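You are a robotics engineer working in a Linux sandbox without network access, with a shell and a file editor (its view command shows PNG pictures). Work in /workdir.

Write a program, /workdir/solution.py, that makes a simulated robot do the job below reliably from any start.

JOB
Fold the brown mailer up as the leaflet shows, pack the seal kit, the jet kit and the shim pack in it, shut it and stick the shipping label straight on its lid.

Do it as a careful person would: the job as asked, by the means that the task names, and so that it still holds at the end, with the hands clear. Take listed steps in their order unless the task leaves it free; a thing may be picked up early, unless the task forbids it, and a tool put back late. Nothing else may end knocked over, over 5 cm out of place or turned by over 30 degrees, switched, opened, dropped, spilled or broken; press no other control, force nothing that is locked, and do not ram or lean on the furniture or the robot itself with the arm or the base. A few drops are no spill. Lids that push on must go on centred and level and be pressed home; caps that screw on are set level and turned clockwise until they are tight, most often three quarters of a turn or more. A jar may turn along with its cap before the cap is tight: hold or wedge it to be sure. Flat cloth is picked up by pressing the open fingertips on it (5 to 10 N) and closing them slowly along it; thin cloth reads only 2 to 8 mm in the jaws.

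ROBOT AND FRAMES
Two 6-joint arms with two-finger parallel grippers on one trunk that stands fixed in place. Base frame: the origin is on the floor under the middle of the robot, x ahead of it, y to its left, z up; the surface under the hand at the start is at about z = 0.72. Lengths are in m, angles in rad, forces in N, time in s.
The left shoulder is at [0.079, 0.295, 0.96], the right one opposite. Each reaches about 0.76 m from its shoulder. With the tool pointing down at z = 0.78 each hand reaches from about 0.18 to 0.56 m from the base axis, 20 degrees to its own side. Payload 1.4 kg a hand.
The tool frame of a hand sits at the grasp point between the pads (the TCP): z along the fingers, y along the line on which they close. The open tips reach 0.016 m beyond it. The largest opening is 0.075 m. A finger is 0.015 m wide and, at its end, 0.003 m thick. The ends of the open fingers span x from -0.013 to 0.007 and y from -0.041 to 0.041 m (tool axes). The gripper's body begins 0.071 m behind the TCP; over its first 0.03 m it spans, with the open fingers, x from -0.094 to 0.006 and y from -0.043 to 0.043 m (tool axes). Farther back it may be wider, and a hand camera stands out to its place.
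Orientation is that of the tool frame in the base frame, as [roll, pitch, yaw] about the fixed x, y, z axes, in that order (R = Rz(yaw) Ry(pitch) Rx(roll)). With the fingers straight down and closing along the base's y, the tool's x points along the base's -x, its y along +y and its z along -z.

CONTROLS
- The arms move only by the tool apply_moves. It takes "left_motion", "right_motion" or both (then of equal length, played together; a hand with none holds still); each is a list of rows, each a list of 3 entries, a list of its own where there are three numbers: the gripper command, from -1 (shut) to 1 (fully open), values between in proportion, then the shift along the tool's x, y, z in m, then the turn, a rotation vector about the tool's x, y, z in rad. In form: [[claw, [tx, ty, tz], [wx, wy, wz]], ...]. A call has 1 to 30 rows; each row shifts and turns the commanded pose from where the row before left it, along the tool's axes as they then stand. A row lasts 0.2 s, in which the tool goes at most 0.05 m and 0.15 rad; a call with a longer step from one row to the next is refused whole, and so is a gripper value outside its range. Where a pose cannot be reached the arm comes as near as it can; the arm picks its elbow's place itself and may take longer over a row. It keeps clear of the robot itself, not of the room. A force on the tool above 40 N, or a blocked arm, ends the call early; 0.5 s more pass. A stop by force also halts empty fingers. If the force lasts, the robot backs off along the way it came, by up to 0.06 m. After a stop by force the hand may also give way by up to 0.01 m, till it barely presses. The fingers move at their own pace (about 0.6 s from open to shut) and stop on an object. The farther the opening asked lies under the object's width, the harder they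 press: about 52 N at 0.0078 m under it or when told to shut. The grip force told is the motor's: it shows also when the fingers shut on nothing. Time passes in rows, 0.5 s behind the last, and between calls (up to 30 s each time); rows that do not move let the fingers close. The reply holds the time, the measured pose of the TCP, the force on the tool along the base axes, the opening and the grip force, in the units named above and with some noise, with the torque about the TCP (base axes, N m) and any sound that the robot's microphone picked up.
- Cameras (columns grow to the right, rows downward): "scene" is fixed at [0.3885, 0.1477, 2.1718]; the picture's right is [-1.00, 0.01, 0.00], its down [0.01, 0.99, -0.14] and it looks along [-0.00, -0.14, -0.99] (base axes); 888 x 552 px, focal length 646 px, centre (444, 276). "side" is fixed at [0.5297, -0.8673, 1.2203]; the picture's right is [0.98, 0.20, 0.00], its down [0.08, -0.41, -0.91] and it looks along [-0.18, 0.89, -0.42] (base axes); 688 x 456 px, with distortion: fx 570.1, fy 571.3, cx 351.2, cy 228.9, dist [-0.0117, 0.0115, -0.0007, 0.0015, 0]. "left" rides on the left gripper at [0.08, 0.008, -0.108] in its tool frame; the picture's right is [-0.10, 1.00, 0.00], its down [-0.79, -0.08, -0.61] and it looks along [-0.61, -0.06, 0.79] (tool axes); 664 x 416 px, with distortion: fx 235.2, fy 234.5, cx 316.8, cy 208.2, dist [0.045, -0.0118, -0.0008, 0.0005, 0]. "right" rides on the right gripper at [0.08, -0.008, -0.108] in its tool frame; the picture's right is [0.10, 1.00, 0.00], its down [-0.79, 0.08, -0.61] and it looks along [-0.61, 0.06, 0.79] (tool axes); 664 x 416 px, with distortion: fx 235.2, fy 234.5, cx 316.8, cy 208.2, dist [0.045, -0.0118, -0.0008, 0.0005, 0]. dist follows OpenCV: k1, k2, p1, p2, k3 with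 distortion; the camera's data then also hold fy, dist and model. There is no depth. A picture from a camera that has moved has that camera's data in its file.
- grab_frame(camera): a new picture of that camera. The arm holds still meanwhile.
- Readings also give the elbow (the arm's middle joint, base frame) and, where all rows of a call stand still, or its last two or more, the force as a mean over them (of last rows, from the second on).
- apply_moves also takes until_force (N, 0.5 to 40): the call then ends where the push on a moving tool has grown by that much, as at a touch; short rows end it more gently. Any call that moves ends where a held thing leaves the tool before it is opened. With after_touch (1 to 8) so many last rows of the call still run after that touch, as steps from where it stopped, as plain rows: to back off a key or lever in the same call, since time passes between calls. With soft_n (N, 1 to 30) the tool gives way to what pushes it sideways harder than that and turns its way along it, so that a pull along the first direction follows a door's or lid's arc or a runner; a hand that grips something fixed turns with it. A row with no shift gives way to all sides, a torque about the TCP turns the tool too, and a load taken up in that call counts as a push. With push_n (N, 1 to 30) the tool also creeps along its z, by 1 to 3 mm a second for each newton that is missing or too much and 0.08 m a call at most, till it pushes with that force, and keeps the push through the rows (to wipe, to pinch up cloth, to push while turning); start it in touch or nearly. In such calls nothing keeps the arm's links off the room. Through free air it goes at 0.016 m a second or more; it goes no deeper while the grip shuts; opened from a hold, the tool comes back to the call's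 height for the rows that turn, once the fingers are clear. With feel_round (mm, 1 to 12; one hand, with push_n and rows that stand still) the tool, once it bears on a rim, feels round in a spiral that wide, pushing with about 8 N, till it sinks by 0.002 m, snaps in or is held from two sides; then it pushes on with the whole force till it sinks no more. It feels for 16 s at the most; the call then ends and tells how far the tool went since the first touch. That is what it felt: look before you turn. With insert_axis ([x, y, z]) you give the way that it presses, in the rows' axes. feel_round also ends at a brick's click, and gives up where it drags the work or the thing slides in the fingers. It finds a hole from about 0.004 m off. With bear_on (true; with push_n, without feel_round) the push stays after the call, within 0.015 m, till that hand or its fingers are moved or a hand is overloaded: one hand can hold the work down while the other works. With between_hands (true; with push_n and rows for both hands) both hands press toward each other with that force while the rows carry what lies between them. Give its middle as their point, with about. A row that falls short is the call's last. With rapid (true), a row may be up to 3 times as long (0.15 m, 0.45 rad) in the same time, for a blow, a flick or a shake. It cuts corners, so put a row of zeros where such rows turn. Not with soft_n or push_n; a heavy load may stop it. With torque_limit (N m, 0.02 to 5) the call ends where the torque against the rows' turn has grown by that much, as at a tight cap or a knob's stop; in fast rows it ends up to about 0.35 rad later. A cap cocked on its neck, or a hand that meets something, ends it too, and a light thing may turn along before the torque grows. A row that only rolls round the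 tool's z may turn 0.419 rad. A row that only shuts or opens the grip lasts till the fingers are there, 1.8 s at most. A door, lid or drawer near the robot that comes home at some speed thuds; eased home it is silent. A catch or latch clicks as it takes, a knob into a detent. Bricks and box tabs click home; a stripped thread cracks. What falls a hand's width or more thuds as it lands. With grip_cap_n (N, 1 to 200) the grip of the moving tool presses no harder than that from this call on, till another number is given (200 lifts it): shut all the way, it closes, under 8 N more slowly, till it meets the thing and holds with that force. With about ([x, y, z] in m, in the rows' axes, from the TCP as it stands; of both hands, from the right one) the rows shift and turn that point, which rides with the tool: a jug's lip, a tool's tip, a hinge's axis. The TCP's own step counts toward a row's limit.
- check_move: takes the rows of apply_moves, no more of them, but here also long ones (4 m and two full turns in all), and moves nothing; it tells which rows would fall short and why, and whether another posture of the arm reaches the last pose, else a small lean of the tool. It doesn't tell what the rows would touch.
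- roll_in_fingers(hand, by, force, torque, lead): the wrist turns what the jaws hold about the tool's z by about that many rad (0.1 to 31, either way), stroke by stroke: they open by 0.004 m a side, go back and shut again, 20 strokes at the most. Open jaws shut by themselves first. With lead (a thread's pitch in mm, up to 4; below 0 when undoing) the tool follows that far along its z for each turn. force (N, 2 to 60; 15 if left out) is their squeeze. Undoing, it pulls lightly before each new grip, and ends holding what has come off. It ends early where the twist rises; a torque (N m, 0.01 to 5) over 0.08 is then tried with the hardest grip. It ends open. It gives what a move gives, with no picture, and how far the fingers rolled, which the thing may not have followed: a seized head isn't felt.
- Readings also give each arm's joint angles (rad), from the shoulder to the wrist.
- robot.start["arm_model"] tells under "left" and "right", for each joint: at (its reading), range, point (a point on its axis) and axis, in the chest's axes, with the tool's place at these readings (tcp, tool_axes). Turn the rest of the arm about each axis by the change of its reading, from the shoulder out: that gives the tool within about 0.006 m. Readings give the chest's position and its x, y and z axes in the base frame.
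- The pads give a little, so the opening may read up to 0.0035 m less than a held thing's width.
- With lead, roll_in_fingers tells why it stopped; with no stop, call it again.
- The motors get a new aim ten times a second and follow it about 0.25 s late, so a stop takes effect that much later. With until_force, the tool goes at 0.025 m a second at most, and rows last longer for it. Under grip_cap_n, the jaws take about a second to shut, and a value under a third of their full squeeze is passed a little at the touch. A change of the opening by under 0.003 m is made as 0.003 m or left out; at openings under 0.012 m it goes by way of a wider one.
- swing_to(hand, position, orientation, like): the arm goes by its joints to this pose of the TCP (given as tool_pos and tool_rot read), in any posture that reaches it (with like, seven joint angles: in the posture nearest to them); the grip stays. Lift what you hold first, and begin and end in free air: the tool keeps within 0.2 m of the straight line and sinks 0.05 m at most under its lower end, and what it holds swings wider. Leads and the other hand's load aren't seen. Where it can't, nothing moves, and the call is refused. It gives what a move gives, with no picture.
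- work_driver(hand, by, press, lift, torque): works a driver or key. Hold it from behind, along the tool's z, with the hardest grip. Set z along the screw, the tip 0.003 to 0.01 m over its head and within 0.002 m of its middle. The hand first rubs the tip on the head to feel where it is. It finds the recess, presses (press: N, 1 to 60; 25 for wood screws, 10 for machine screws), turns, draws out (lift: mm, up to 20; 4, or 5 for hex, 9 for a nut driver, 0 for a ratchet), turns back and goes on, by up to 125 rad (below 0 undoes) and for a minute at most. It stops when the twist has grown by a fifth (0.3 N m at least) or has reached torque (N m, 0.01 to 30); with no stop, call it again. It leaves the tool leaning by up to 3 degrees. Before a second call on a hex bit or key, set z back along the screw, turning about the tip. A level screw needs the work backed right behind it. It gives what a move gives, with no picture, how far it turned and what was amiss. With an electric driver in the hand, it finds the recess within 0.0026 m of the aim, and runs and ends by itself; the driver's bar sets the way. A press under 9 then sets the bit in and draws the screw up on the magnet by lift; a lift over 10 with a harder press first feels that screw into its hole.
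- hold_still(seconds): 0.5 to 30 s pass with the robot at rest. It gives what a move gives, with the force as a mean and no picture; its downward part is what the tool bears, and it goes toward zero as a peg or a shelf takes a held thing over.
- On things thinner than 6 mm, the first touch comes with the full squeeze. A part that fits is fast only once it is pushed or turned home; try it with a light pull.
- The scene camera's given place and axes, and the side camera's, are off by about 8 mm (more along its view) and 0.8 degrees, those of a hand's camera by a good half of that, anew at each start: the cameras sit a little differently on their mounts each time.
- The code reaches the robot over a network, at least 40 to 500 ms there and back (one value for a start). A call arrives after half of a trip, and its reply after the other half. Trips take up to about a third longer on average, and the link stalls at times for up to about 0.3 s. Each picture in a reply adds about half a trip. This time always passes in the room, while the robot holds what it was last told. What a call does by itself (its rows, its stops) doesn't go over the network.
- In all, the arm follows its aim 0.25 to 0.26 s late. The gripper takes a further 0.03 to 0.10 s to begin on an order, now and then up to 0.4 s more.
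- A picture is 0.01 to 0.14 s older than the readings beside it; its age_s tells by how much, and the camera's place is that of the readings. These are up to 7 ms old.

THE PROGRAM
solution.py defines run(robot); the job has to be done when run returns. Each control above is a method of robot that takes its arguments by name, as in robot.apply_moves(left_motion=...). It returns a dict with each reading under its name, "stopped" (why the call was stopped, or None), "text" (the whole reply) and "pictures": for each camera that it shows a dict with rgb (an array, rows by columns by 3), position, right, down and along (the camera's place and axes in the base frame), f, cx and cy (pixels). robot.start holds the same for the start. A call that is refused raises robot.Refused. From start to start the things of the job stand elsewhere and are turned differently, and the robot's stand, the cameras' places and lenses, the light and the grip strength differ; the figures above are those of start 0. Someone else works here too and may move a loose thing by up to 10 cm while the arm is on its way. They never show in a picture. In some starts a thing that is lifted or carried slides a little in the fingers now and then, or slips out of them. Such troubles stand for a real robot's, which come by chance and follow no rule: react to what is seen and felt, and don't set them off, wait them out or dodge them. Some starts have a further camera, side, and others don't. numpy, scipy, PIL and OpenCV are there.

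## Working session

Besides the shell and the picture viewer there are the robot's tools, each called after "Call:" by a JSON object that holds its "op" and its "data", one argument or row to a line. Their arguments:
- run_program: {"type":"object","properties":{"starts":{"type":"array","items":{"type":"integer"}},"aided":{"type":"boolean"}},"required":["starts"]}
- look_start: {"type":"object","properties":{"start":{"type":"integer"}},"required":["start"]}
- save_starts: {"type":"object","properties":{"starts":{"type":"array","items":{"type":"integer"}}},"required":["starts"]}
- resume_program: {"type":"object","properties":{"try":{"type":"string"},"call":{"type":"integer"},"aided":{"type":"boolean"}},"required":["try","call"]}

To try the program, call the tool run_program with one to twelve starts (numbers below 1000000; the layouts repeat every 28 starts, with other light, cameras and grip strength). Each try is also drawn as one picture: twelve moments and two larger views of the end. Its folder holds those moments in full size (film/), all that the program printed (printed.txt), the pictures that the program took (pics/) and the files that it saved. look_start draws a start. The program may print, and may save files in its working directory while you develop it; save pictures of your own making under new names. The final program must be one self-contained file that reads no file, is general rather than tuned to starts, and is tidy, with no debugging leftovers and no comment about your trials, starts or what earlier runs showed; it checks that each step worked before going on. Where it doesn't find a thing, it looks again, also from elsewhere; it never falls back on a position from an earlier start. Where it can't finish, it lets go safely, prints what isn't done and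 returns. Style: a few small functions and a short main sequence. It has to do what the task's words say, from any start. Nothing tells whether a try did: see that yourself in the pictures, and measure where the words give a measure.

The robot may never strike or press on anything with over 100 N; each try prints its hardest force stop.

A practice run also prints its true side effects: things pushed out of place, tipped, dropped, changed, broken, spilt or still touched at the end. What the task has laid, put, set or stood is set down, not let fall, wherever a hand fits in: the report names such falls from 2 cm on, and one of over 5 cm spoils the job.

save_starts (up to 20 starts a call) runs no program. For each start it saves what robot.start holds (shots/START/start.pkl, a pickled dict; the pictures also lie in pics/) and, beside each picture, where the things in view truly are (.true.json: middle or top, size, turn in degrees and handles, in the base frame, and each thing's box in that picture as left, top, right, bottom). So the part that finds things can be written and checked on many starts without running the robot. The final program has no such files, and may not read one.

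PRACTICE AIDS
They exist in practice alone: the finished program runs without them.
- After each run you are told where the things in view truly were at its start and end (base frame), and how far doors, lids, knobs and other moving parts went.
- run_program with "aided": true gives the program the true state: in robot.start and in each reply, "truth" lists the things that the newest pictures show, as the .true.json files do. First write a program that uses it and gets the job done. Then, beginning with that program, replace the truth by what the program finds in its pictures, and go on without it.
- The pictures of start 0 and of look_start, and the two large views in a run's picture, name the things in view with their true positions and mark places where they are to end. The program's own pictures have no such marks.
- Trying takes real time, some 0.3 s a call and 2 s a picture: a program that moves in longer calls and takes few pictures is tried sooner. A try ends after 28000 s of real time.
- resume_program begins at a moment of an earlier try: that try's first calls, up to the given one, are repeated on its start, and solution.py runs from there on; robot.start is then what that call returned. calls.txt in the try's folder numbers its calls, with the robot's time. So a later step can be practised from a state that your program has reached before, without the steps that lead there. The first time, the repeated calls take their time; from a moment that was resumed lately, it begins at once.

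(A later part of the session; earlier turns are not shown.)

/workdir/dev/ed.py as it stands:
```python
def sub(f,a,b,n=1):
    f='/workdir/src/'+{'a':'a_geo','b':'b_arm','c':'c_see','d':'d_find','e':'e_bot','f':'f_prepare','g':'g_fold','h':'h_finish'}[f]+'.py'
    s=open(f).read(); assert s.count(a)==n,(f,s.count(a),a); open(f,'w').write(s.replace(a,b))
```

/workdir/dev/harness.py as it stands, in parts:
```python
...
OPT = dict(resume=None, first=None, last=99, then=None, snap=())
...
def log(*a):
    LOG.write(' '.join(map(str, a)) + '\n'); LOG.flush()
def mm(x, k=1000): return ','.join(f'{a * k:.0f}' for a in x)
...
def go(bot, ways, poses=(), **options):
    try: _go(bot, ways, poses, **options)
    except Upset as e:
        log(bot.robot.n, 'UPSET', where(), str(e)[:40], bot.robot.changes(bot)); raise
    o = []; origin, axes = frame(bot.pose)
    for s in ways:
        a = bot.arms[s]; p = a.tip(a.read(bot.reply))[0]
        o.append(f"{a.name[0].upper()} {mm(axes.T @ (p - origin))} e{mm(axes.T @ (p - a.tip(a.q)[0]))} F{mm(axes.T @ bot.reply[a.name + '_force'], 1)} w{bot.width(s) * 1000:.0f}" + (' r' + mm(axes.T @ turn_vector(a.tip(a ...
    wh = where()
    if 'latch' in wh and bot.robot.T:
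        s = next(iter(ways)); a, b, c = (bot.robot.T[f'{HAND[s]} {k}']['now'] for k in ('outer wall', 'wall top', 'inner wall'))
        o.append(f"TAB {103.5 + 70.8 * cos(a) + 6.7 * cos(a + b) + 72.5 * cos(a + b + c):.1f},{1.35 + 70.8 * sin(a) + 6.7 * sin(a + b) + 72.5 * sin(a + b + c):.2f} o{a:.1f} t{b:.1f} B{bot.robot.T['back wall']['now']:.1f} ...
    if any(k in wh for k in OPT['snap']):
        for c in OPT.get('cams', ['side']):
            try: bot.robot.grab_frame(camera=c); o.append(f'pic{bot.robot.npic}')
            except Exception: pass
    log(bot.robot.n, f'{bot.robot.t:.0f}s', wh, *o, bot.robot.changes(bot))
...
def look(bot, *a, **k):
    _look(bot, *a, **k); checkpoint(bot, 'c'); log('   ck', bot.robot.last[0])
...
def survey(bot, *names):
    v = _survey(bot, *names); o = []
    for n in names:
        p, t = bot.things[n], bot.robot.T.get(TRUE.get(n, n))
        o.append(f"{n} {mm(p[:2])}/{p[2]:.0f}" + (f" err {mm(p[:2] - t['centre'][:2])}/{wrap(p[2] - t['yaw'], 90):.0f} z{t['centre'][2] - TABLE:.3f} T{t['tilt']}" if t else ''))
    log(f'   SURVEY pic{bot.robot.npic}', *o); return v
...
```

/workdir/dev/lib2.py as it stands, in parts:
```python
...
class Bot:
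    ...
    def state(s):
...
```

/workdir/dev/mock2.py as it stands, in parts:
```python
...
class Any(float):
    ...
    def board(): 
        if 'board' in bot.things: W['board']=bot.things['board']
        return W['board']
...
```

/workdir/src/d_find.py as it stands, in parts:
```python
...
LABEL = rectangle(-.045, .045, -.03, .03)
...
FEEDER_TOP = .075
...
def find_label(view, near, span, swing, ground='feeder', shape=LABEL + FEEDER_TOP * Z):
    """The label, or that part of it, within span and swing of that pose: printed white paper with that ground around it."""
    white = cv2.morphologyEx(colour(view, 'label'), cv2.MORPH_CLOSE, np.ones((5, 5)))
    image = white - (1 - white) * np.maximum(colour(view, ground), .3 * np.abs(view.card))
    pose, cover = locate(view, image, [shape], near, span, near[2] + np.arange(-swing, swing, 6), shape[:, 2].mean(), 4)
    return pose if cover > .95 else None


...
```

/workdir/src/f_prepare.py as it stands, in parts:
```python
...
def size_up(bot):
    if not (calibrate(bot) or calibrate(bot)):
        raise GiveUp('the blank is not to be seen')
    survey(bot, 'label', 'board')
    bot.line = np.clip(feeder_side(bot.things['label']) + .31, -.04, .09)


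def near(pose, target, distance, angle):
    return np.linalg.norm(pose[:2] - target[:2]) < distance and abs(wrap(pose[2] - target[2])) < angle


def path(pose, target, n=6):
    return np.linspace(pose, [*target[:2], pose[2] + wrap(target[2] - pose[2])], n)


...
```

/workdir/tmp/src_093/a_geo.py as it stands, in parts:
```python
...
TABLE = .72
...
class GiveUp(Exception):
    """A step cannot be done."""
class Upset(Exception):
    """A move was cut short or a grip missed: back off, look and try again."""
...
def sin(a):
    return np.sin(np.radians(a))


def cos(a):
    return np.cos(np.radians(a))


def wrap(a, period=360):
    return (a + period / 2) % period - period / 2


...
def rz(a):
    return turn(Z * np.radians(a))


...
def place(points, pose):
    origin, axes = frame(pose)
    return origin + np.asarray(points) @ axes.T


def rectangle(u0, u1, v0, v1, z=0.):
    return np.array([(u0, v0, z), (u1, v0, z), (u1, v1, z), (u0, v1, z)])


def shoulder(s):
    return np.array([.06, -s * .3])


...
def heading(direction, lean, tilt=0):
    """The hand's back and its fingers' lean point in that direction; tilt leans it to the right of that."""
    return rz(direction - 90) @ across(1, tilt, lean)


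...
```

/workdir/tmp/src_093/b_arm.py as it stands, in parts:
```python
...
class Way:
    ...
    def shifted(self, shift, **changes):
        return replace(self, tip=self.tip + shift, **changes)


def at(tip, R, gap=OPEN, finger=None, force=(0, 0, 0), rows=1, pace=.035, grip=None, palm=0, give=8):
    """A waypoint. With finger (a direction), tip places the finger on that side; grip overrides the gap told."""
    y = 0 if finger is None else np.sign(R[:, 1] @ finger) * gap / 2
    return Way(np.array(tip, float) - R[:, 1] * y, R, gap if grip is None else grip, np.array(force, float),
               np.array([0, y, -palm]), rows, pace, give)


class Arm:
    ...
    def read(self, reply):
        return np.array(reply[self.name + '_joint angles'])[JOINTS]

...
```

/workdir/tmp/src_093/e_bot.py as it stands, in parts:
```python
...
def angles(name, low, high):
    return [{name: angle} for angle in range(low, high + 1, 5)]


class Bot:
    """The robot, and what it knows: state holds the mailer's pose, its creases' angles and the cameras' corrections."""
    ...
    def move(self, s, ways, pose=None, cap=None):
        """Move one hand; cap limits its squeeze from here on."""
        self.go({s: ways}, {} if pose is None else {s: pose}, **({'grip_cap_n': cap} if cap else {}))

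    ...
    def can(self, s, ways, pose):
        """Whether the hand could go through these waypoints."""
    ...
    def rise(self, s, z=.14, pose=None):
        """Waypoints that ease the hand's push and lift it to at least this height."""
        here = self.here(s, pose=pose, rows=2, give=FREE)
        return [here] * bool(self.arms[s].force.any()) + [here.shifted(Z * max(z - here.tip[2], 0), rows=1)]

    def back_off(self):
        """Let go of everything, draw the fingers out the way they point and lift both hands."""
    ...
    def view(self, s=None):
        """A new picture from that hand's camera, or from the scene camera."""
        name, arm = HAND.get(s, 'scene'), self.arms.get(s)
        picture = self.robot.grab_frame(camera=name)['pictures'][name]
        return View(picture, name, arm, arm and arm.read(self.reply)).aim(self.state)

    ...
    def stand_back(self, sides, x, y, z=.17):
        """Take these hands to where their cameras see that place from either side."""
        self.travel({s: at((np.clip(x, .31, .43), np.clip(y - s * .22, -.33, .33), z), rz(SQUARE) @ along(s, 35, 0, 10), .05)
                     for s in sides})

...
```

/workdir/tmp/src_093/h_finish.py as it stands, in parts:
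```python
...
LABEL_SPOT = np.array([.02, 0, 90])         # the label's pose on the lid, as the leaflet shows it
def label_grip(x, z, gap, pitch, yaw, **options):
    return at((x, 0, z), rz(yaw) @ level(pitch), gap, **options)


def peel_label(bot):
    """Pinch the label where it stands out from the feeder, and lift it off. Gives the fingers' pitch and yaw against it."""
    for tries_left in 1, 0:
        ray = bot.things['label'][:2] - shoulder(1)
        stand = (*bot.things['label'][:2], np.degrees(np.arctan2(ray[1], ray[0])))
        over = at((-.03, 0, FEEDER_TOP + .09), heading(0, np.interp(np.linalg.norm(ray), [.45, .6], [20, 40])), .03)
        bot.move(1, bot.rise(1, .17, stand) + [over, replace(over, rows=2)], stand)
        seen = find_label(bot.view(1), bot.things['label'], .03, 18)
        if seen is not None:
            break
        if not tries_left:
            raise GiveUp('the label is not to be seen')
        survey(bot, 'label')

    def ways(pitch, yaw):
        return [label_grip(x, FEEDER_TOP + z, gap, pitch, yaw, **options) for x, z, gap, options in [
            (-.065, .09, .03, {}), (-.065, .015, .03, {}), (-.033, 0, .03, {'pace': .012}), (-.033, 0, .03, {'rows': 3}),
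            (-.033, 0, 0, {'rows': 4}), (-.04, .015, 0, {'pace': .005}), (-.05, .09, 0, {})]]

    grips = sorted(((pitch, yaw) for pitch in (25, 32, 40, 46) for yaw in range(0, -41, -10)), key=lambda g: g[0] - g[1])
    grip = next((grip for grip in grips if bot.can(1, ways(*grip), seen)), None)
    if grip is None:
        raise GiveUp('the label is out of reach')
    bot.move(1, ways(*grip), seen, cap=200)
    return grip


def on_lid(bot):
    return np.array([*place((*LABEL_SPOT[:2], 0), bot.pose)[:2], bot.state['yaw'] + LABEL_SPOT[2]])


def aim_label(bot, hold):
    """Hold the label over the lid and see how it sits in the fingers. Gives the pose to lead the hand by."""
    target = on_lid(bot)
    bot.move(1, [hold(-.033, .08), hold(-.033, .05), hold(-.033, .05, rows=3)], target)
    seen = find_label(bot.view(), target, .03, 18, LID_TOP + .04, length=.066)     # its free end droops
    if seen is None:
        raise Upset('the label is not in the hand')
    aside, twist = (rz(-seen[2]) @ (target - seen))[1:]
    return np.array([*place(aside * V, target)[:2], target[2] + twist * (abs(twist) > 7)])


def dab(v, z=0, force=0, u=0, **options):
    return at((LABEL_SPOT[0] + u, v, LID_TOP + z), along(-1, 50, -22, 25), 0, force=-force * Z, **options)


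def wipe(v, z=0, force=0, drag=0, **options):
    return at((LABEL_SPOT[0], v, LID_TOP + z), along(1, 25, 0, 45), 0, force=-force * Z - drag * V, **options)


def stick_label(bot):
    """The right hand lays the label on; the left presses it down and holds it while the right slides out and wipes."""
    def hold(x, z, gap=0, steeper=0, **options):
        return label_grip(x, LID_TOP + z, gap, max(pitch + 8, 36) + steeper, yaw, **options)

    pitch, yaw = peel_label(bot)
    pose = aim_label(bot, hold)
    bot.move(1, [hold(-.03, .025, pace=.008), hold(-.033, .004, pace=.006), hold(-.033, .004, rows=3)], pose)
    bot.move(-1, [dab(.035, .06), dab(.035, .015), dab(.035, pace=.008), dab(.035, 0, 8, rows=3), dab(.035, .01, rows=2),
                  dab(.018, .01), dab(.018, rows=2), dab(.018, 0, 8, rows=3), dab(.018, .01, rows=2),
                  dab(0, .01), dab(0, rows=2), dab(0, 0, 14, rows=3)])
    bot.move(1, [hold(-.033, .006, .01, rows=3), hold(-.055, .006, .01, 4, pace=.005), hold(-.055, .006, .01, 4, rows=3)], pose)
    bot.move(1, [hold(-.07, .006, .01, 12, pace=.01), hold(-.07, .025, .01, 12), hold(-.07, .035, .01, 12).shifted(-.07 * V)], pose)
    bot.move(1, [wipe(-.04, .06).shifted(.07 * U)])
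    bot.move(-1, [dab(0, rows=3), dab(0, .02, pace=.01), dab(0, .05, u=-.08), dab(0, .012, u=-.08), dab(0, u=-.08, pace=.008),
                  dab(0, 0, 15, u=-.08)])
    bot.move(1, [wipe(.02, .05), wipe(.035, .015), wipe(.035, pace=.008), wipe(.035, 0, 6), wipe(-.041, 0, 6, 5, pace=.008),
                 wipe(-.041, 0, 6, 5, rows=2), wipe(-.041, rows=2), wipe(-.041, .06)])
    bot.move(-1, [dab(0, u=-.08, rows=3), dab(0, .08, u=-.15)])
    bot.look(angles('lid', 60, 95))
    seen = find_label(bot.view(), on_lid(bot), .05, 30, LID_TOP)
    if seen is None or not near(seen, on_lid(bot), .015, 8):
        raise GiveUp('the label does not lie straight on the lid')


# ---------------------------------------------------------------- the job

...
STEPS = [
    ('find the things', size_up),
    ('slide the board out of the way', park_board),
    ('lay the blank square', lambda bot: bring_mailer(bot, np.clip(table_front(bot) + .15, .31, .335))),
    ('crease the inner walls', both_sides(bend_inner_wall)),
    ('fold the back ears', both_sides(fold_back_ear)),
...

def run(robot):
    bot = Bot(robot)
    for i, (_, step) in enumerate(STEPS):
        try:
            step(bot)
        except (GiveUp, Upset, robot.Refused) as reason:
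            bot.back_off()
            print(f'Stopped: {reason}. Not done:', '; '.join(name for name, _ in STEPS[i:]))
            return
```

View /workdir/tmp/o.png

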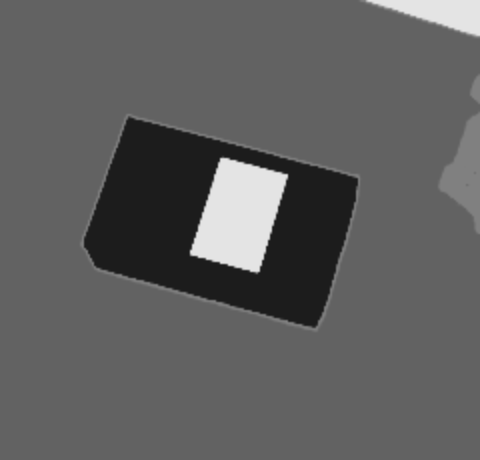

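```bash
cd /workdir/dev; cat > /tmp/x.py <<'E'
from ed import sub
sub('d', "cv2.MORPH_CLOSE, np.ones((5, 5)))\n    image = white", "cv2.MORPH_CLOSE, np.ones((11 if view.arm else 5,) * 2))\n    image = white")
sub('d', "return pose if cover > .95 else None", "return pose if cover > 1 else None")
f='/workdir/src/h_finish.py'; s=open(f).read()
a=s.index('def peel_label'); b=s.index('def dab(')
s=s[:a]+'''def peel_label(bot):
    """Pinch the label where it stands out from the feeder, and lift it off. Gives the fingers' pitch and yaw against it."""
    def ways(pitch, yaw):
        return [label_grip(x, FEEDER_TOP + z, gap, pitch, yaw, **options) for x, z, gap, options in [
            (-.065, .09, .03, {}), (-.065, .015, .03, {}), (-.033, 0, .03, {'pace': .012}), (-.033, 0, .03, {'rows': 3}),
            (-.033, 0, 0, {'rows': 4}), (-.04, .015, 0, {'pace': .005}), (-.05, .09, 0, {})]]

    ray = bot.things['label'][:2] - shoulder(1)
    stand = (*bot.things['label'][:2], np.degrees(np.arctan2(ray[1], ray[0])))
    over = at((-.03, 0, FEEDER_TOP + .09), heading(0, np.interp(np.linalg.norm(ray), [.45, .6], [20, 40])), .03)
    bot.move(1, bot.rise(1, .17, stand) + [over, replace(over, rows=2)], stand)
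    seen = find_label(bot.view(1), bot.things['label'], .03, 18)
    if seen is None:
        raise Upset('the label is not on the feeder')
    grips = sorted(((pitch, yaw) for pitch in (25, 32, 40, 46) for yaw in range(0, -41, -10)), key=lambda g: g[0] - g[1])
    grip = next((grip for grip in grips if bot.can(1, ways(*grip), seen)), None)
    if grip is None:
        raise GiveUp('the label is out of reach')
    bot.move(1, ways(*grip), seen, cap=200)
    return grip


def on_lid(bot):
    return np.array([*place((*LABEL_SPOT[:2], 0), bot.pose)[:2], bot.state['yaw'] + LABEL_SPOT[2]])


def fetch_label(bot):
    """Bring the label over the lid and square its free end to it. Gives the hand's waypoints, and the pose to lead them by."""
    def hold(x, z, gap=0, steeper=0, **options):
        return label_grip(x, LID_TOP + z, gap, pitch + steeper, yaw, **options)

    peeled, yaw = peel_label(bot)
    pitch = max(peeled + 8, 36)
    yaw *= cos(peeled) * cos(pitch)
    free_end = rectangle(.012, .024, -.03, .03)
    free_end[:, 2] = LID_TOP + .025 - free_end[:, 1] * sin(yaw) * sin(pitch) / cos(pitch)
    pose = target = on_lid(bot)
    bot.move(1, [hold(-.033, .09)], pose)
    for _ in range(3):
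        bot.move(1, [hold(-.033, .07, pace=.015), hold(-.033, .07, rows=3)], pose)
        seen = find_label(bot.view(), target, .03, 24, 'card', free_end)
        if seen is None:
            raise Upset('the label is not in the hand')
        aside = rz(-target[2])[1] @ (place(free_end.mean(0), target) - place(free_end.mean(0), seen))
        pose = np.array([*place((0, aside, 0), pose)[:2], pose[2] + target[2] - seen[2]])
        if abs(aside) < .004 and abs(target[2] - seen[2]) < 2.5:
            break
    return hold, pose


'''+s[b:]
a=s.index('def stick_label'); b=s.index('    bot.move(1, [hold(-.03, .025')
s=s[:a]+'''def lay_label(bot, hold, pose):
    """The right hand lays the label on; the left presses it down and holds it while the right slides out."""
'''+s[b:]
s=s.replace('''    bot.move(1, [wipe(-.04, .06).shifted(.07 * U)])
''','''    bot.move(1, [wipe(-.04, .06).shifted(.07 * U)])


def wipe_label(bot):
''')
s=s.replace('''    bot.look(angles('lid', 60, 95))
    seen = find_label(bot.view(), on_lid(bot), .05, 30, LID_TOP)
    if seen is None or not near(seen, on_lid(bot), .015, 8):
        raise GiveUp('the label does not lie straight on the lid')
''','''

def stick_label(bot):
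    for _ in range(3):
        with suppress(Upset):
            lay_label(bot, *fetch_label(bot))
            wipe_label(bot)
            break
        bot.back_off()
        bot.look()
        if find_label(bot.view(), on_lid(bot), .05, 30, 'card', LABEL + LID_TOP * Z) is not None:
            wipe_label(bot)
            break
        survey(bot, 'label')
    bot.look(angles('lid', 60, 95))
    seen = find_label(bot.view(), on_lid(bot), .05, 30, 'card', LABEL + LID_TOP * Z)
    if seen is None or not near(seen, on_lid(bot), .015, 8):
        raise GiveUp('the label does not lie straight on the lid')
''')
s=s.replace('''def run(robot):
    bot = Bot(robot)
    for i, (_, step) in enumerate(STEPS):
        try:
            step(bot)
        except (GiveUp, Upset, robot.Refused) as reason:
            bot.back_off()
            print(f'Stopped: {reason}. Not done:', '; '.join(name for name, _ in STEPS[i:]))
            return
''','''def work(bot, steps):
    for i, (_, step) in enumerate(steps):
        try:
            step(bot)
        except (GiveUp, Upset, bot.robot.Refused) as reason:
            bot.back_off()
            print(f'Stopped: {reason}. Not done:', '; '.join(name for name, _ in steps[i:]))
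            return


def run(robot):
    bot = Bot(robot)
    work(bot, STEPS[:-1])
    work(bot, STEPS[-1:])
''')
open(f,'w').write(s)
E
PYTHONPATH=. python /tmp/x.py
python - <<'E'
f='/workdir/dev/harness.py'; s=open(f).read()
s=s.replace("""    if any(k in wh for k in OPT['snap']):""","""    if 'label' in wh and 'shipping label' in bot.robot.T:
        t = bot.robot.T['shipping label']; o.append(f"LAB {mm(axes.T @ (np.array(t['centre']) - origin))} y{wrap(t['yaw'] - bot.state['yaw'], 180):.1f} T{t['tilt']} z{mm(np.array(t['foot_top_z']) - TABLE)}")
    if any(k in wh for k in OPT['snap']):""")
open(f,'w').write(s)
E
cat build; cat > exp_label.py <<'E'
def exp_label(bot):
    global LID_TOP
    size_up(bot)
    LID_TOP = .0027
    bot.state.update(x=.415, y=-.0, yaw=-90)
    log('==== 17 label')
    lay_label(bot, *fetch_label(bot)); wipe_label(bot)
    bot.stand_back((1, -1), .415, 0)
    find_label(bot.view(), on_lid(bot), .05, 30, 'card', LABEL + LID_TOP * Z)
    log('FINAL', bot.robot.T['shipping label'])
E
python - <<'E'
import sys; sys.path.insert(0,'/workdir/dev')
from off import *
print([(s,(util.board(s)*[1000,1000,1]).round().tolist()) for s in (1,3,4,8,9,12,13,18,19,20,22,23,25,26)])
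E
```

```text
#!/bin/bash
# usage: dev/build [harness options, python]   -> solution.py
cd /workdir
cat src/*.py > tmp/clean.py
if [ -n "$1" ]; then cat tmp/clean.py dev/harness.py > solution.py; echo "NLINES = $(wc -l < tmp/clean.py)" >> solution.py; echo "$1" >> solution.py; else cp tmp/clean.py solution.py; fi
python -c "import runpy; runpy.run_path('solution.py')"
[(1, [583.0, 424.0, -8.0]), (3, [372.0, 313.0, 88.0]), (4, [592.0, 233.0, 101.0]), (8, [506.0, 291.0, -52.0]), (9, [448.0, 226.0, -75.0]), (12, [560.0, 200.0, -162.0]), (13, [460.0, 379.0, 4.0]), (18, [521.0, 244.0, 5.0]), (19, [480.0, 277.0, -23.0]), (20, [492.0, 305.0, 81.0]), (22, [612.0, 188.0, -166.0]), (23, [448.0, 230.0, 130.0]), (25, [474.0, 389.0, 155.0]), (26, [503.0, 283.0, -50.0])]
```

```bash
cd /workdir/dev; cat > /tmp/x.py <<'E'
from ed import sub
sub('h', """        if seen is None:
            raise Upset('the label is not in the hand')
        aside""", """        if seen is None:
            break
        aside""")
sub('h', """    bot.move(1, [wipe(-.04, .06).shifted(.07 * U)])


def wipe_label(bot):
    bot.move(-1, [dab(0, rows=3), dab(0, .02, pace=.01), dab(0, .05, u=-.08), dab(0, .012, u=-.08), dab(0, u=-.08, pace=.008),
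                  dab(0, 0, 15, u=-.08)])
""", """    bot.move(1, [wipe(-.04, .06).shifted(.07 * U)])
    bot.move(-1, [dab(0, rows=3), dab(0, .02, pace=.01)])


def wipe_label(bot):
    bot.move(-1, [dab(0, .05, u=-.08), dab(0, .012, u=-.08), dab(0, u=-.08, pace=.008), dab(0, 0, 15, u=-.08)])
""")
f='/workdir/src/h_finish.py'; s=open(f).read()
a=s.index('def stick_label'); b=s.index('# ---------------------------------------------------------------- the job')
s=s[:a]+'''def stick_label(bot):
    seen = None
    for _ in range(4):
        wiped = True
        try:
            if seen is None:
                lay_label(bot, *fetch_label(bot))
            wipe_label(bot)
        except Upset:
            wiped = False
            bot.back_off()
        bot.look(angles('lid', 60, 95))
        seen = find_label(bot.view(), on_lid(bot), .05, 30, 'card', LABEL + LID_TOP * Z)
        if seen is None:
            survey(bot, 'label')
        elif wiped:
            break
    if seen is None or not near(seen, on_lid(bot), .015, 6):
        raise GiveUp('the label does not lie straight on the lid')


'''+s[b:]
open(f,'w').write(s)
E
PYTHONPATH=. python /tmp/x.py; cd ..; dev/build "$(cat dev/exp_label.py)
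OPT.update(then=exp_label, first=99)"; echo built
```

```text
built
```

Call:
{"op": "run_program", "data": {
  "starts": [8,19,20,23,26,3],
  "aided": true
}}

```text
start 8: the program ran to its end; ended at 84 s after 40 calls; force stops 0; side effects: none; picture: runs/094_start8/film.png
truly, at the start (base frame, m): brown mailer middle [0.299, -0.051, 0.721], turned -68.0 degrees; seal kit middle [0.547, 0.222, 0.74], turned 38.0 degrees; brown mailer inside top [0.303, -0.05, 0.723], turned -68.0 degrees; jet kit middle [0.449, 0.348, 0.74], turned 38.0 degrees; shim pack middle [0.498, 0.285, 0.74], turned 38.0 degrees; shipping label middle [0.458, -0.409, 0.795], turned -65.0 degrees; brown mailer right outer wall middle [0.351, -0.18, 0.721], turned to 0.0 degrees (shut 90.0, open 0.0); brown mailer front wall middle [0.209, -0.087, 0.721], turned to 0.0 degrees (shut 90.0, open 0.0); brown mailer right front ear middle [0.258, -0.205, 0.721], turned to -0.0 degrees (shut 90.0, open 0.0); brown mailer right wall top middle [0.366, -0.216, 0.721], turned to 0.0 degrees (shut 90.0, open 0.0); brown mailer right back ear middle [0.436, -0.133, 0.721], turned to 0.0 degrees (shut 90.0, open 0.0); brown mailer back wall middle [0.389, -0.014, 0.721], turned to -0.0 degrees (shut 90.0, open 0.0); brown mailer right inner wall middle [0.38, -0.251, 0.721], turned to 0.0 degrees (shut 90.0, open 0.0); brown mailer left outer wall middle [0.247, 0.078, 0.721], turned to 0.0 degrees (shut 90.0, open 0.0); brown mailer left front ear middle [0.162, 0.031, 0.721], turned to -0.0 degrees (shut 90.0, open 0.0); brown mailer right lid wing middle [0.522, -0.088, 0.721], turned to 0.0 degrees (shut 90.0, open 0.0)
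truly, at the end (base frame, m): brown mailer middle [0.296, -0.049, 0.722], turned -69.0 degrees; seal kit middle [0.547, 0.222, 0.74], turned 38.0 degrees; brown mailer inside top [0.3, -0.048, 0.723], turned -69.0 degrees; jet kit middle [0.449, 0.348, 0.74], turned 38.0 degrees; shim pack middle [0.498, 0.285, 0.74], turned 38.0 degrees; shipping label middle [0.418, -0.026, 0.724], turned -93.0 degrees; brown mailer right inner wall middle [0.373, -0.251, 0.722], turned to -0.0 degrees (shut 90.0, open 0.0); brown mailer right wall top middle [0.359, -0.216, 0.722], turned to -0.0 degrees (shut 90.0, open 0.0); brown mailer right outer wall middle [0.345, -0.179, 0.722], turned to 0.0 degrees (shut 90.0, open 0.0); brown mailer left lid wing middle [0.434, 0.13, 0.722], turned to 0.1 degrees (shut 90.0, open 0.0); brown mailer right back ear middle [0.431, -0.135, 0.722], turned to 0.2 degrees (shut 90.0, open 0.0); parts order board middle [0.506, 0.291, 0.734], turned -52.0 degrees; label feeder middle [0.492, -0.393, 0.757], turned -65.0 degrees; brown mailer left back ear middle [0.34, 0.104, 0.722], turned to 0.0 degrees (shut 90.0, open 0.0); brown mailer right front ear middle [0.252, -0.203, 0.722], turned to 0.2 degrees (shut 90.0, open 0.0); brown mailer right lid wing middle [0.518, -0.092, 0.722], turned to 0.1 degrees (shut 90.0, open 0.0)
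truly, parts that move: brown mailer right outer wall turns from 90 (shut) to 0 (open) degrees: 0 at the start, 0 to 0.2 on the way, 0 at the end; brown mailer front wall turns from 90 (shut) to 0 (open) degrees: 0 at the start, 0 to 0 on the way, -0 at the end; brown mailer right front ear turns from 90 (shut) to 0 (open) degrees: -0 at the start, -0 to 0.2 on the way, 0.2 at the end; brown mailer right wall top turns from 90 (shut) to 0 (open) degrees: 0 at the start, 0 to 0 on the way, -0 at the end; brown mailer right back ear turns from 90 (shut) to 0 (open) degrees: 0 at the start, 0 to 0.2 on the way, 0.2 at the end; brown mailer back wall turns from 90 (shut) to 0 (open) degrees: -0 at the start, -0 to -0 on the way, -0 at the end; brown mailer right inner wall turns from 90 (shut) to 0 (open) degrees: 0 at the start, 0 to 0 on the way, -0 at the end; brown mailer left outer wall turns from 90 (shut) to 0 (open) degrees: 0 at the start, 0 to 0 on the way, 0 at the end
done 40 84

start 19: the program ran to its end; ended at 47 s after 30 calls; force stops 0; side effects: post label is still touched; picture: runs/094_start19/film.png
truly, at the start (base frame, m): brown mailer middle [0.245, -0.17, 0.721], turned -88.0 degrees; seal kit middle [0.55, 0.237, 0.74], turned 67.0 degrees; brown mailer inside top [0.249, -0.17, 0.723], turned -88.0 degrees; jet kit middle [0.403, 0.3, 0.74], turned 67.0 degrees; shim pack middle [0.476, 0.268, 0.74], turned 67.0 degrees; shipping label middle [0.47, -0.406, 0.795], turned -66.0 degrees; brown mailer back wall middle [0.342, -0.166, 0.721], turned to -0.0 degrees (shut 90.0, open 0.0); brown mailer left back ear middle [0.335, -0.039, 0.721], turned to 0.0 degrees (shut 90.0, open 0.0); brown mailer lid middle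 [0.437, -0.162, 0.721], turned to -0.0 degrees (shut 90.0, open 0.0); brown mailer left outer wall middle [0.239, -0.031, 0.721], turned to 0.0 degrees (shut 90.0, open 0.0); brown mailer right back ear middle [0.345, -0.294, 0.721], turned to 0.0 degrees (shut 90.0, open 0.0); brown mailer front wall middle [0.148, -0.174, 0.721], turned to 0.0 degrees (shut 90.0, open 0.0); brown mailer right outer wall middle [0.25, -0.309, 0.721], turned to 0.0 degrees (shut 90.0, open 0.0); brown mailer left lid wing middle [0.433, -0.044, 0.721], turned to 0.0 degrees (shut 90.0, open 0.0); brown mailer left wall top middle [0.238, 0.008, 0.721], turned to 0.0 degrees (shut 90.0, open 0.0); brown mailer right lid wing middle [0.442, -0.281, 0.721], turned to 0.0 degrees (shut 90.0, open 0.0)
truly, at the end (base frame, m): brown mailer middle [0.245, -0.17, 0.721], turned -88.0 degrees; seal kit middle [0.55, 0.237, 0.74], turned 67.0 degrees; brown mailer inside top [0.249, -0.17, 0.723], turned -88.0 degrees; jet kit middle [0.403, 0.3, 0.74], turned 67.0 degrees; shim pack middle [0.476, 0.268, 0.74], turned 67.0 degrees; shipping label middle [0.334, -0.048, 0.836], turned -48.0 degrees; brown mailer left back ear middle [0.335, -0.039, 0.722], turned to 0.0 degrees (shut 90.0, open 0.0); brown mailer left outer wall middle [0.239, -0.031, 0.721], turned to 0.0 degrees (shut 90.0, open 0.0); brown mailer left wall top middle [0.238, 0.008, 0.721], turned to -0.0 degrees (shut 90.0, open 0.0); brown mailer left lid wing middle [0.433, -0.044, 0.721], turned to 0.0 degrees (shut 90.0, open 0.0); brown mailer back wall middle [0.342, -0.166, 0.721], turned to -0.0 degrees (shut 90.0, open 0.0); brown mailer left inner wall middle [0.236, 0.046, 0.721], turned to -0.0 degrees (shut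 90.0, open 0.0); brown mailer lid middle [0.437, -0.162, 0.721], turned to 0.0 degrees (shut 90.0, open 0.0); brown mailer left front ear middle [0.144, -0.046, 0.721], turned to -0.0 degrees (shut 90.0, open 0.0); brown mailer front wall middle [0.148, -0.174, 0.721], turned to 0.0 degrees (shut 90.0, open 0.0); brown mailer tuck flap middle [0.529, -0.159, 0.721], turned to -0.0 degrees (shut 90.0, open 0.0)
truly, parts that move: brown mailer back wall turns from 90 (shut) to 0 (open) degrees: -0 at the start, -0 to -0 on the way, -0 at the end; brown mailer left back ear turns from 90 (shut) to 0 (open) degrees: 0 at the start, 0 to 0 on the way, 0 at the end; brown mailer lid turns from 90 (shut) to 0 (open) degrees: -0 at the start, -0 to -0 on the way, 0 at the end; brown mailer left outer wall turns from 90 (shut) to 0 (open) degrees: 0 at the start, 0 to 0 on the way, 0 at the end; brown mailer right back ear turns from 90 (shut) to 0 (open) degrees: 0 at the start, 0 to 0 on the way, 0 at the end; brown mailer front wall turns from 90 (shut) to 0 (open) degrees: 0 at the start, 0 to 0 on the way, 0 at the end; brown mailer right outer wall turns from 90 (shut) to 0 (open) degrees: 0 at the start, 0 to 0 on the way, 0 at the end; brown mailer left lid wing turns from 90 (shut) to 0 (open) degrees: 0 at the start, 0 to 0 on the way, 0 at the end
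FAILED step 0 a move fell short 26 39

start 20: the program ran to its end; ended at 49 s after 34 calls; force stops 0; side effects: post label is still touched; picture: runs/094_start20/film.png
truly, at the start (base frame, m): brown mailer middle [0.307, -0.126, 0.721], turned -91.0 degrees; seal kit middle [0.515, 0.381, 0.74], turned 171.0 degrees; brown mailer inside top [0.311, -0.126, 0.723], turned -91.0 degrees; jet kit middle [0.489, 0.224, 0.74], turned 171.0 degrees; shim pack middle [0.502, 0.303, 0.74], turned 171.0 degrees; shipping label middle [0.499, -0.444, 0.795], turned -72.0 degrees; brown mailer back wall middle [0.404, -0.129, 0.721], turned to -0.0 degrees (shut 90.0, open 0.0); brown mailer front wall middle [0.21, -0.124, 0.721], turned to 0.0 degrees (shut 90.0, open 0.0); brown mailer left outer wall middle [0.311, 0.013, 0.721], turned to 0.0 degrees (shut 90.0, open 0.0); brown mailer left back ear middle [0.406, -0.001, 0.721], turned to 0.0 degrees (shut 90.0, open 0.0); brown mailer left front ear middle [0.215, 0.004, 0.721], turned to 0.0 degrees (shut 90.0, open 0.0); brown mailer left wall top middle [0.311, 0.052, 0.721], turned to 0.0 degrees (shut 90.0, open 0.0); brown mailer right outer wall middle [0.304, -0.265, 0.721], turned to 0.0 degrees (shut 90.0, open 0.0); brown mailer right back ear middle [0.4, -0.256, 0.721], turned to 0.0 degrees (shut 90.0, open 0.0); brown mailer right front ear middle [0.208, -0.251, 0.721], turned to 0.0 degrees (shut 90.0, open 0.0); brown mailer lid middle [0.499, -0.131, 0.721], turned to -0.0 degrees (shut 90.0, open 0.0)
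truly, at the end (base frame, m): brown mailer middle [0.307, -0.126, 0.721], turned -91.0 degrees; seal kit middle [0.515, 0.381, 0.74], turned 171.0 degrees; brown mailer inside top [0.311, -0.126, 0.723], turned -91.0 degrees; jet kit middle [0.489, 0.224, 0.74], turned 171.0 degrees; shim pack middle [0.502, 0.303, 0.74], turned 171.0 degrees; shipping label middle [0.398, -0.068, 0.793], turned -89.0 degrees; brown mailer back wall middle [0.404, -0.129, 0.721], turned to -0.0 degrees (shut 90.0, open 0.0); brown mailer left back ear middle [0.406, -0.001, 0.721], turned to 0.0 degrees (shut 90.0, open 0.0); brown mailer left outer wall middle [0.311, 0.013, 0.721], turned to 0.0 degrees (shut 90.0, open 0.0); brown mailer left wall top middle [0.311, 0.052, 0.721], turned to 0.0 degrees (shut 90.0, open 0.0); brown mailer left lid wing middle [0.503, -0.012, 0.721], turned to 0.0 degrees (shut 90.0, open 0.0); brown mailer lid middle [0.499, -0.131, 0.721], turned to -0.0 degrees (shut 90.0, open 0.0); brown mailer front wall middle [0.21, -0.124, 0.721], turned to 0.0 degrees (shut 90.0, open 0.0); brown mailer left inner wall middle [0.312, 0.09, 0.721], turned to 0.0 degrees (shut 90.0, open 0.0); brown mailer left front ear middle [0.215, 0.004, 0.721], turned to 0.0 degrees (shut 90.0, open 0.0); brown mailer right back ear middle [0.4, -0.256, 0.721], turned to 0.0 degrees (shut 90.0, open 0.0)
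truly, parts that move: brown mailer back wall turns from 90 (shut) to 0 (open) degrees: -0 at the start, -0 to -0 on the way, -0 at the end; brown mailer front wall turns from 90 (shut) to 0 (open) degrees: 0 at the start, 0 to 0 on the way, 0 at the end; brown mailer left outer wall turns from 90 (shut) to 0 (open) degrees: 0 at the start, 0 to 0 on the way, 0 at the end; brown mailer left back ear turns from 90 (shut) to 0 (open) degrees: 0 at the start, 0 to 0 on the way, 0 at the end; brown mailer left front ear turns from 90 (shut) to 0 (open) degrees: 0 at the start, 0 to 0 on the way, 0 at the end; brown mailer left wall top turns from 90 (shut) to 0 (open) degrees: 0 at the start, 0 to 0 on the way, 0 at the end; brown mailer right outer wall turns from 90 (shut) to 0 (open) degrees: 0 at the start, 0 to 0 on the way, 0 at the end; brown mailer right back ear turns from 90 (shut) to 0 (open) degrees: 0 at the start, 0 to 0 on the way, 0 at the end
FAILED step 0 a move fell short 26 39

start 23: the program ran to its end; ended at 50 s after 36 calls; force stops 0; side effects: post label is still touched; picture: runs/094_start23/film.png
truly, at the start (base frame, m): brown mailer middle [0.308, -0.122, 0.721], turned -122.0 degrees; seal kit middle [0.404, 0.297, 0.74], turned -140.0 degrees; brown mailer inside top [0.312, -0.124, 0.723], turned -122.0 degrees; jet kit middle [0.508, 0.175, 0.74], turned -140.0 degrees; shim pack middle [0.456, 0.236, 0.74], turned -140.0 degrees; shipping label middle [0.407, -0.502, 0.795], turned -70.0 degrees; brown mailer front wall middle [0.226, -0.071, 0.721], turned to 0.0 degrees (shut 90.0, open 0.0); brown mailer back wall middle [0.391, -0.173, 0.721], turned to -0.0 degrees (shut 90.0, open 0.0); brown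 mailer right outer wall middle [0.235, -0.241, 0.721], turned to 0.0 degrees (shut 90.0, open 0.0); brown mailer right front ear middle [0.16, -0.181, 0.721], turned to -0.0 degrees (shut 90.0, open 0.0); brown mailer right back ear middle [0.322, -0.281, 0.721], turned to 0.0 degrees (shut 90.0, open 0.0); brown mailer left outer wall middle [0.381, -0.004, 0.721], turned to 0.0 degrees (shut 90.0, open 0.0); brown mailer right wall top middle [0.215, -0.274, 0.721], turned to 0.0 degrees (shut 90.0, open 0.0); brown mailer left front ear middle [0.294, 0.037, 0.721], turned to -0.0 degrees (shut 90.0, open 0.0); brown mailer left back ear middle [0.457, -0.064, 0.721], turned to 0.0 degrees (shut 90.0, open 0.0); brown mailer left wall top middle [0.402, 0.029, 0.721], turned to 0.0 degrees (shut 90.0, open 0.0)
truly, at the end (base frame, m): brown mailer middle [0.308, -0.122, 0.721], turned -122.0 degrees; seal kit middle [0.404, 0.297, 0.74], turned -140.0 degrees; brown mailer inside top [0.312, -0.124, 0.723], turned -122.0 degrees; jet kit middle [0.508, 0.175, 0.74], turned -140.0 degrees; shim pack middle [0.456, 0.236, 0.74], turned -140.0 degrees; shipping label middle [0.409, -0.055, 0.786], turned -83.0 degrees; brown mailer left outer wall middle [0.381, -0.004, 0.721], turned to 0.0 degrees (shut 90.0, open 0.0); brown mailer left back ear middle [0.457, -0.064, 0.721], turned to 0.0 degrees (shut 90.0, open 0.0); brown mailer left wall top middle [0.402, 0.029, 0.721], turned to 0.0 degrees (shut 90.0, open 0.0); brown mailer back wall middle [0.391, -0.173, 0.721], turned to -0.0 degrees (shut 90.0, open 0.0); brown mailer left front ear middle [0.294, 0.037, 0.721], turned to -0.0 degrees (shut 90.0, open 0.0); brown mailer left inner wall middle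 [0.422, 0.062, 0.721], turned to 0.0 degrees (shut 90.0, open 0.0); brown mailer front wall middle [0.226, -0.071, 0.721], turned to 0.0 degrees (shut 90.0, open 0.0); brown mailer left lid wing middle [0.534, -0.123, 0.721], turned to 0.0 degrees (shut 90.0, open 0.0); brown mailer lid middle [0.472, -0.223, 0.721], turned to -0.0 degrees (shut 90.0, open 0.0); brown mailer right outer wall middle [0.235, -0.241, 0.721], turned to 0.0 degrees (shut 90.0, open 0.0)
truly, parts that move: brown mailer front wall turns from 90 (shut) to 0 (open) degrees: 0 at the start, 0 to 0 on the way, 0 at the end; brown mailer back wall turns from 90 (shut) to 0 (open) degrees: -0 at the start, -0 to -0 on the way, -0 at the end; brown mailer right outer wall turns from 90 (shut) to 0 (open) degrees: 0 at the start, 0 to 0 on the way, 0 at the end; brown mailer right front ear turns from 90 (shut) to 0 (open) degrees: -0 at the start, -0 to -0 on the way, -0 at the end; brown mailer right back ear turns from 90 (shut) to 0 (open) degrees: 0 at the start, 0 to 0 on the way, 0 at the end; brown mailer left outer wall turns from 90 (shut) to 0 (open) degrees: 0 at the start, 0 to 0 on the way, 0 at the end; brown mailer right wall top turns from 90 (shut) to 0 (open) degrees: 0 at the start, 0 to 0 on the way, 0 at the end; brown mailer left front ear turns from 90 (shut) to 0 (open) degrees: -0 at the start, -0 to -0 on the way, -0 at the end
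FAILED step 0 a move fell short 26 40

start 26: the program ran to its end; ended at 50 s after 34 calls; force stops 0; side effects: none; picture: runs/094_start26/film.png
truly, at the start (base frame, m): brown mailer middle [0.27, -0.157, 0.721], turned -80.0 degrees; seal kit middle [0.546, 0.216, 0.74], turned 40.0 degrees; brown mailer inside top [0.274, -0.156, 0.723], turned -80.0 degrees; jet kit middle [0.443, 0.338, 0.74], turned 40.0 degrees; shim pack middle [0.495, 0.277, 0.74], turned 40.0 degrees; shipping label middle [0.478, -0.471, 0.795], turned -68.0 degrees; brown mailer back wall middle [0.366, -0.139, 0.721], turned to -0.0 degrees (shut 90.0, open 0.0); brown mailer right back ear middle [0.388, -0.265, 0.721], turned to 0.0 degrees (shut 90.0, open 0.0); brown mailer left inner wall middle [0.231, 0.056, 0.721], turned to 0.0 degrees (shut 90.0, open 0.0); brown mailer left back ear middle [0.341, -0.014, 0.721], turned to 0.0 degrees (shut 90.0, open 0.0); brown mailer right outer wall middle [0.296, -0.293, 0.721], turned to 0.0 degrees (shut 90.0, open 0.0); brown mailer left wall top middle [0.238, 0.018, 0.721], turned to 0.0 degrees (shut 90.0, open 0.0); brown mailer left outer wall middle [0.245, -0.02, 0.721], turned to 0.0 degrees (shut 90.0, open 0.0); brown mailer lid middle [0.459, -0.122, 0.721], turned to -0.0 degrees (shut 90.0, open 0.0); brown mailer right wall top middle [0.303, -0.332, 0.721], turned to 0.0 degrees (shut 90.0, open 0.0); brown mailer right lid wing middle [0.481, -0.238, 0.721], turned to 0.0 degrees (shut 90.0, open 0.0)
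truly, at the end (base frame, m): brown mailer middle [0.27, -0.157, 0.721], turned -80.0 degrees; seal kit middle [0.546, 0.216, 0.74], turned 40.0 degrees; brown mailer inside top [0.274, -0.156, 0.723], turned -80.0 degrees; jet kit middle [0.443, 0.338, 0.74], turned 40.0 degrees; shim pack middle [0.495, 0.277, 0.74], turned 40.0 degrees; shipping label middle [0.387, -0.068, 0.723], turned -95.0 degrees; brown mailer back wall middle [0.366, -0.139, 0.721], turned to -0.0 degrees (shut 90.0, open 0.0); brown mailer lid middle [0.459, -0.122, 0.721], turned to 0.0 degrees (shut 90.0, open 0.0); brown mailer left back ear middle [0.341, -0.014, 0.721], turned to 0.0 degrees (shut 90.0, open 0.0); brown mailer left lid wing middle [0.438, -0.005, 0.721], turned to 0.0 degrees (shut 90.0, open 0.0); brown mailer left outer wall middle [0.245, -0.02, 0.721], turned to -0.0 degrees (shut 90.0, open 0.0); brown mailer tuck flap middle [0.55, -0.105, 0.721], turned to -0.0 degrees (shut 90.0, open 0.0); brown mailer right lid wing middle [0.481, -0.238, 0.721], turned to 0.0 degrees (shut 90.0, open 0.0); brown mailer right back ear middle [0.388, -0.265, 0.721], turned to 0.0 degrees (shut 90.0, open 0.0); brown mailer left wall top middle [0.238, 0.018, 0.721], turned to 0.0 degrees (shut 90.0, open 0.0); brown mailer left inner wall middle [0.231, 0.056, 0.721], turned to 0.0 degrees (shut 90.0, open 0.0)
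truly, parts that move: brown mailer back wall turns from 90 (shut) to 0 (open) degrees: -0 at the start, -0 to -0 on the way, -0 at the end; brown mailer right back ear turns from 90 (shut) to 0 (open) degrees: 0 at the start, 0 to 0 on the way, 0 at the end; brown mailer left inner wall turns from 90 (shut) to 0 (open) degrees: 0 at the start, 0 to 0 on the way, 0 at the end; brown mailer left back ear turns from 90 (shut) to 0 (open) degrees: 0 at the start, 0 to 0 on the way, 0 at the end; brown mailer right outer wall turns from 90 (shut) to 0 (open) degrees: 0 at the start, 0 to 0 on the way, 0 at the end; brown mailer left wall top turns from 90 (shut) to 0 (open) degrees: 0 at the start, 0 to 0 on the way, 0 at the end; brown mailer left outer wall turns from 90 (shut) to 0 (open) degrees: 0 at the start, 0 to 0 on the way, -0 at the end; brown mailer lid turns from 90 (shut) to 0 (open) degrees: -0 at the start, -0 to -0 on the way, 0 at the end
FAILED step 0 a move fell short 26 40

start 3: the program ran to its end; ended at 79 s after 40 calls; force stops 0; side effects: none; picture: runs/094_start3/film.png
truly, at the start (base frame, m): brown mailer middle [0.275, -0.105, 0.721], turned -89.0 degrees; seal kit middle [0.385, 0.393, 0.74], turned 178.0 degrees; brown mailer inside top [0.279, -0.105, 0.723], turned -89.0 degrees; jet kit middle [0.379, 0.233, 0.74], turned 178.0 degrees; shim pack middle [0.382, 0.313, 0.74], turned 178.0 degrees; shipping label middle [0.471, -0.33, 0.795], turned -95.0 degrees; brown mailer left inner wall middle [0.271, 0.111, 0.721], turned to 0.0 degrees (shut 90.0, open 0.0); parts order board middle [0.372, 0.314, 0.734], turned 88.0 degrees; brown mailer back wall middle [0.372, -0.103, 0.721], turned to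 -0.0 degrees (shut 90.0, open 0.0); brown mailer left wall top middle [0.272, 0.073, 0.721], turned to 0.0 degrees (shut 90.0, open 0.0); brown mailer left back ear middle [0.368, 0.025, 0.721], turned to 0.0 degrees (shut 90.0, open 0.0); brown mailer left outer wall middle [0.273, 0.034, 0.721], turned to 0.0 degrees (shut 90.0, open 0.0); brown mailer front wall middle [0.179, -0.107, 0.721], turned to 0.0 degrees (shut 90.0, open 0.0); brown mailer right back ear middle [0.373, -0.23, 0.721], turned to 0.0 degrees (shut 90.0, open 0.0); brown mailer right outer wall middle [0.278, -0.244, 0.721], turned to 0.0 degrees (shut 90.0, open 0.0); brown mailer lid middle [0.468, -0.101, 0.721], turned to -0.0 degrees (shut 90.0, open 0.0)
truly, at the end (base frame, m): brown mailer middle [0.23, -0.123, 0.722], turned -82.0 degrees; seal kit middle [0.385, 0.393, 0.74], turned 178.0 degrees; brown mailer inside top [0.234, -0.122, 0.723], turned -82.0 degrees; jet kit middle [0.379, 0.233, 0.74], turned 178.0 degrees; shim pack middle [0.382, 0.313, 0.74], turned 178.0 degrees; shipping label middle [0.361, -0.03, 0.723], turned -83.0 degrees; brown mailer right lid wing middle [0.437, -0.214, 0.722], turned to 0.0 degrees (shut 90.0, open 0.0); brown mailer right back ear middle [0.342, -0.236, 0.722], turned to 0.0 degrees (shut 90.0, open 0.0); label feeder middle [0.509, -0.333, 0.757], turned -95.0 degrees; parts order board middle [0.372, 0.314, 0.734], turned 88.0 degrees; brown mailer lid middle [0.42, -0.096, 0.722], turned to 0.0 degrees (shut 90.0, open 0.0); brown mailer back wall middle [0.326, -0.109, 0.722], turned to -0.0 degrees (shut 90.0, open 0.0); brown mailer right outer wall middle [0.249, -0.26, 0.722], turned to -0.0 degrees (shut 90.0, open 0.0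); brown mailer right wall top middle [0.255, -0.299, 0.722], turned to 0.0 degrees (shut 90.0, open 0.0); brown mailer right inner wall middle [0.26, -0.337, 0.722], turned to 0.0 degrees (shut 90.0, open 0.0); brown mailer tuck flap middle [0.511, -0.083, 0.722], turned to 0.0 degrees (shut 90.0, open 0.0)
truly, parts that move: brown mailer left inner wall turns from 90 (shut) to 0 (open) degrees: 0 at the start, 0 to 0 on the way, 0 at the end; brown mailer back wall turns from 90 (shut) to 0 (open) degrees: -0 at the start, -0 to -0 on the way, -0 at the end; brown mailer left wall top turns from 90 (shut) to 0 (open) degrees: 0 at the start, 0 to 0 on the way, 0 at the end; brown mailer left back ear turns from 90 (shut) to 0 (open) degrees: 0 at the start, 0 to 0.1 on the way, 0.1 at the end; brown mailer left outer wall turns from 90 (shut) to 0 (open) degrees: 0 at the start, 0 to 0 on the way, 0 at the end; brown mailer front wall turns from 90 (shut) to 0 (open) degrees: 0 at the start, 0 to 0 on the way, 0 at the end; brown mailer right back ear turns from 90 (shut) to 0 (open) degrees: 0 at the start, 0 to 0 on the way, 0 at the end; brown mailer right outer wall turns from 90 (shut) to 0 (open) degrees: 0 at the start, 0 to 0 on the way, -0 at the end
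done 40 78
```

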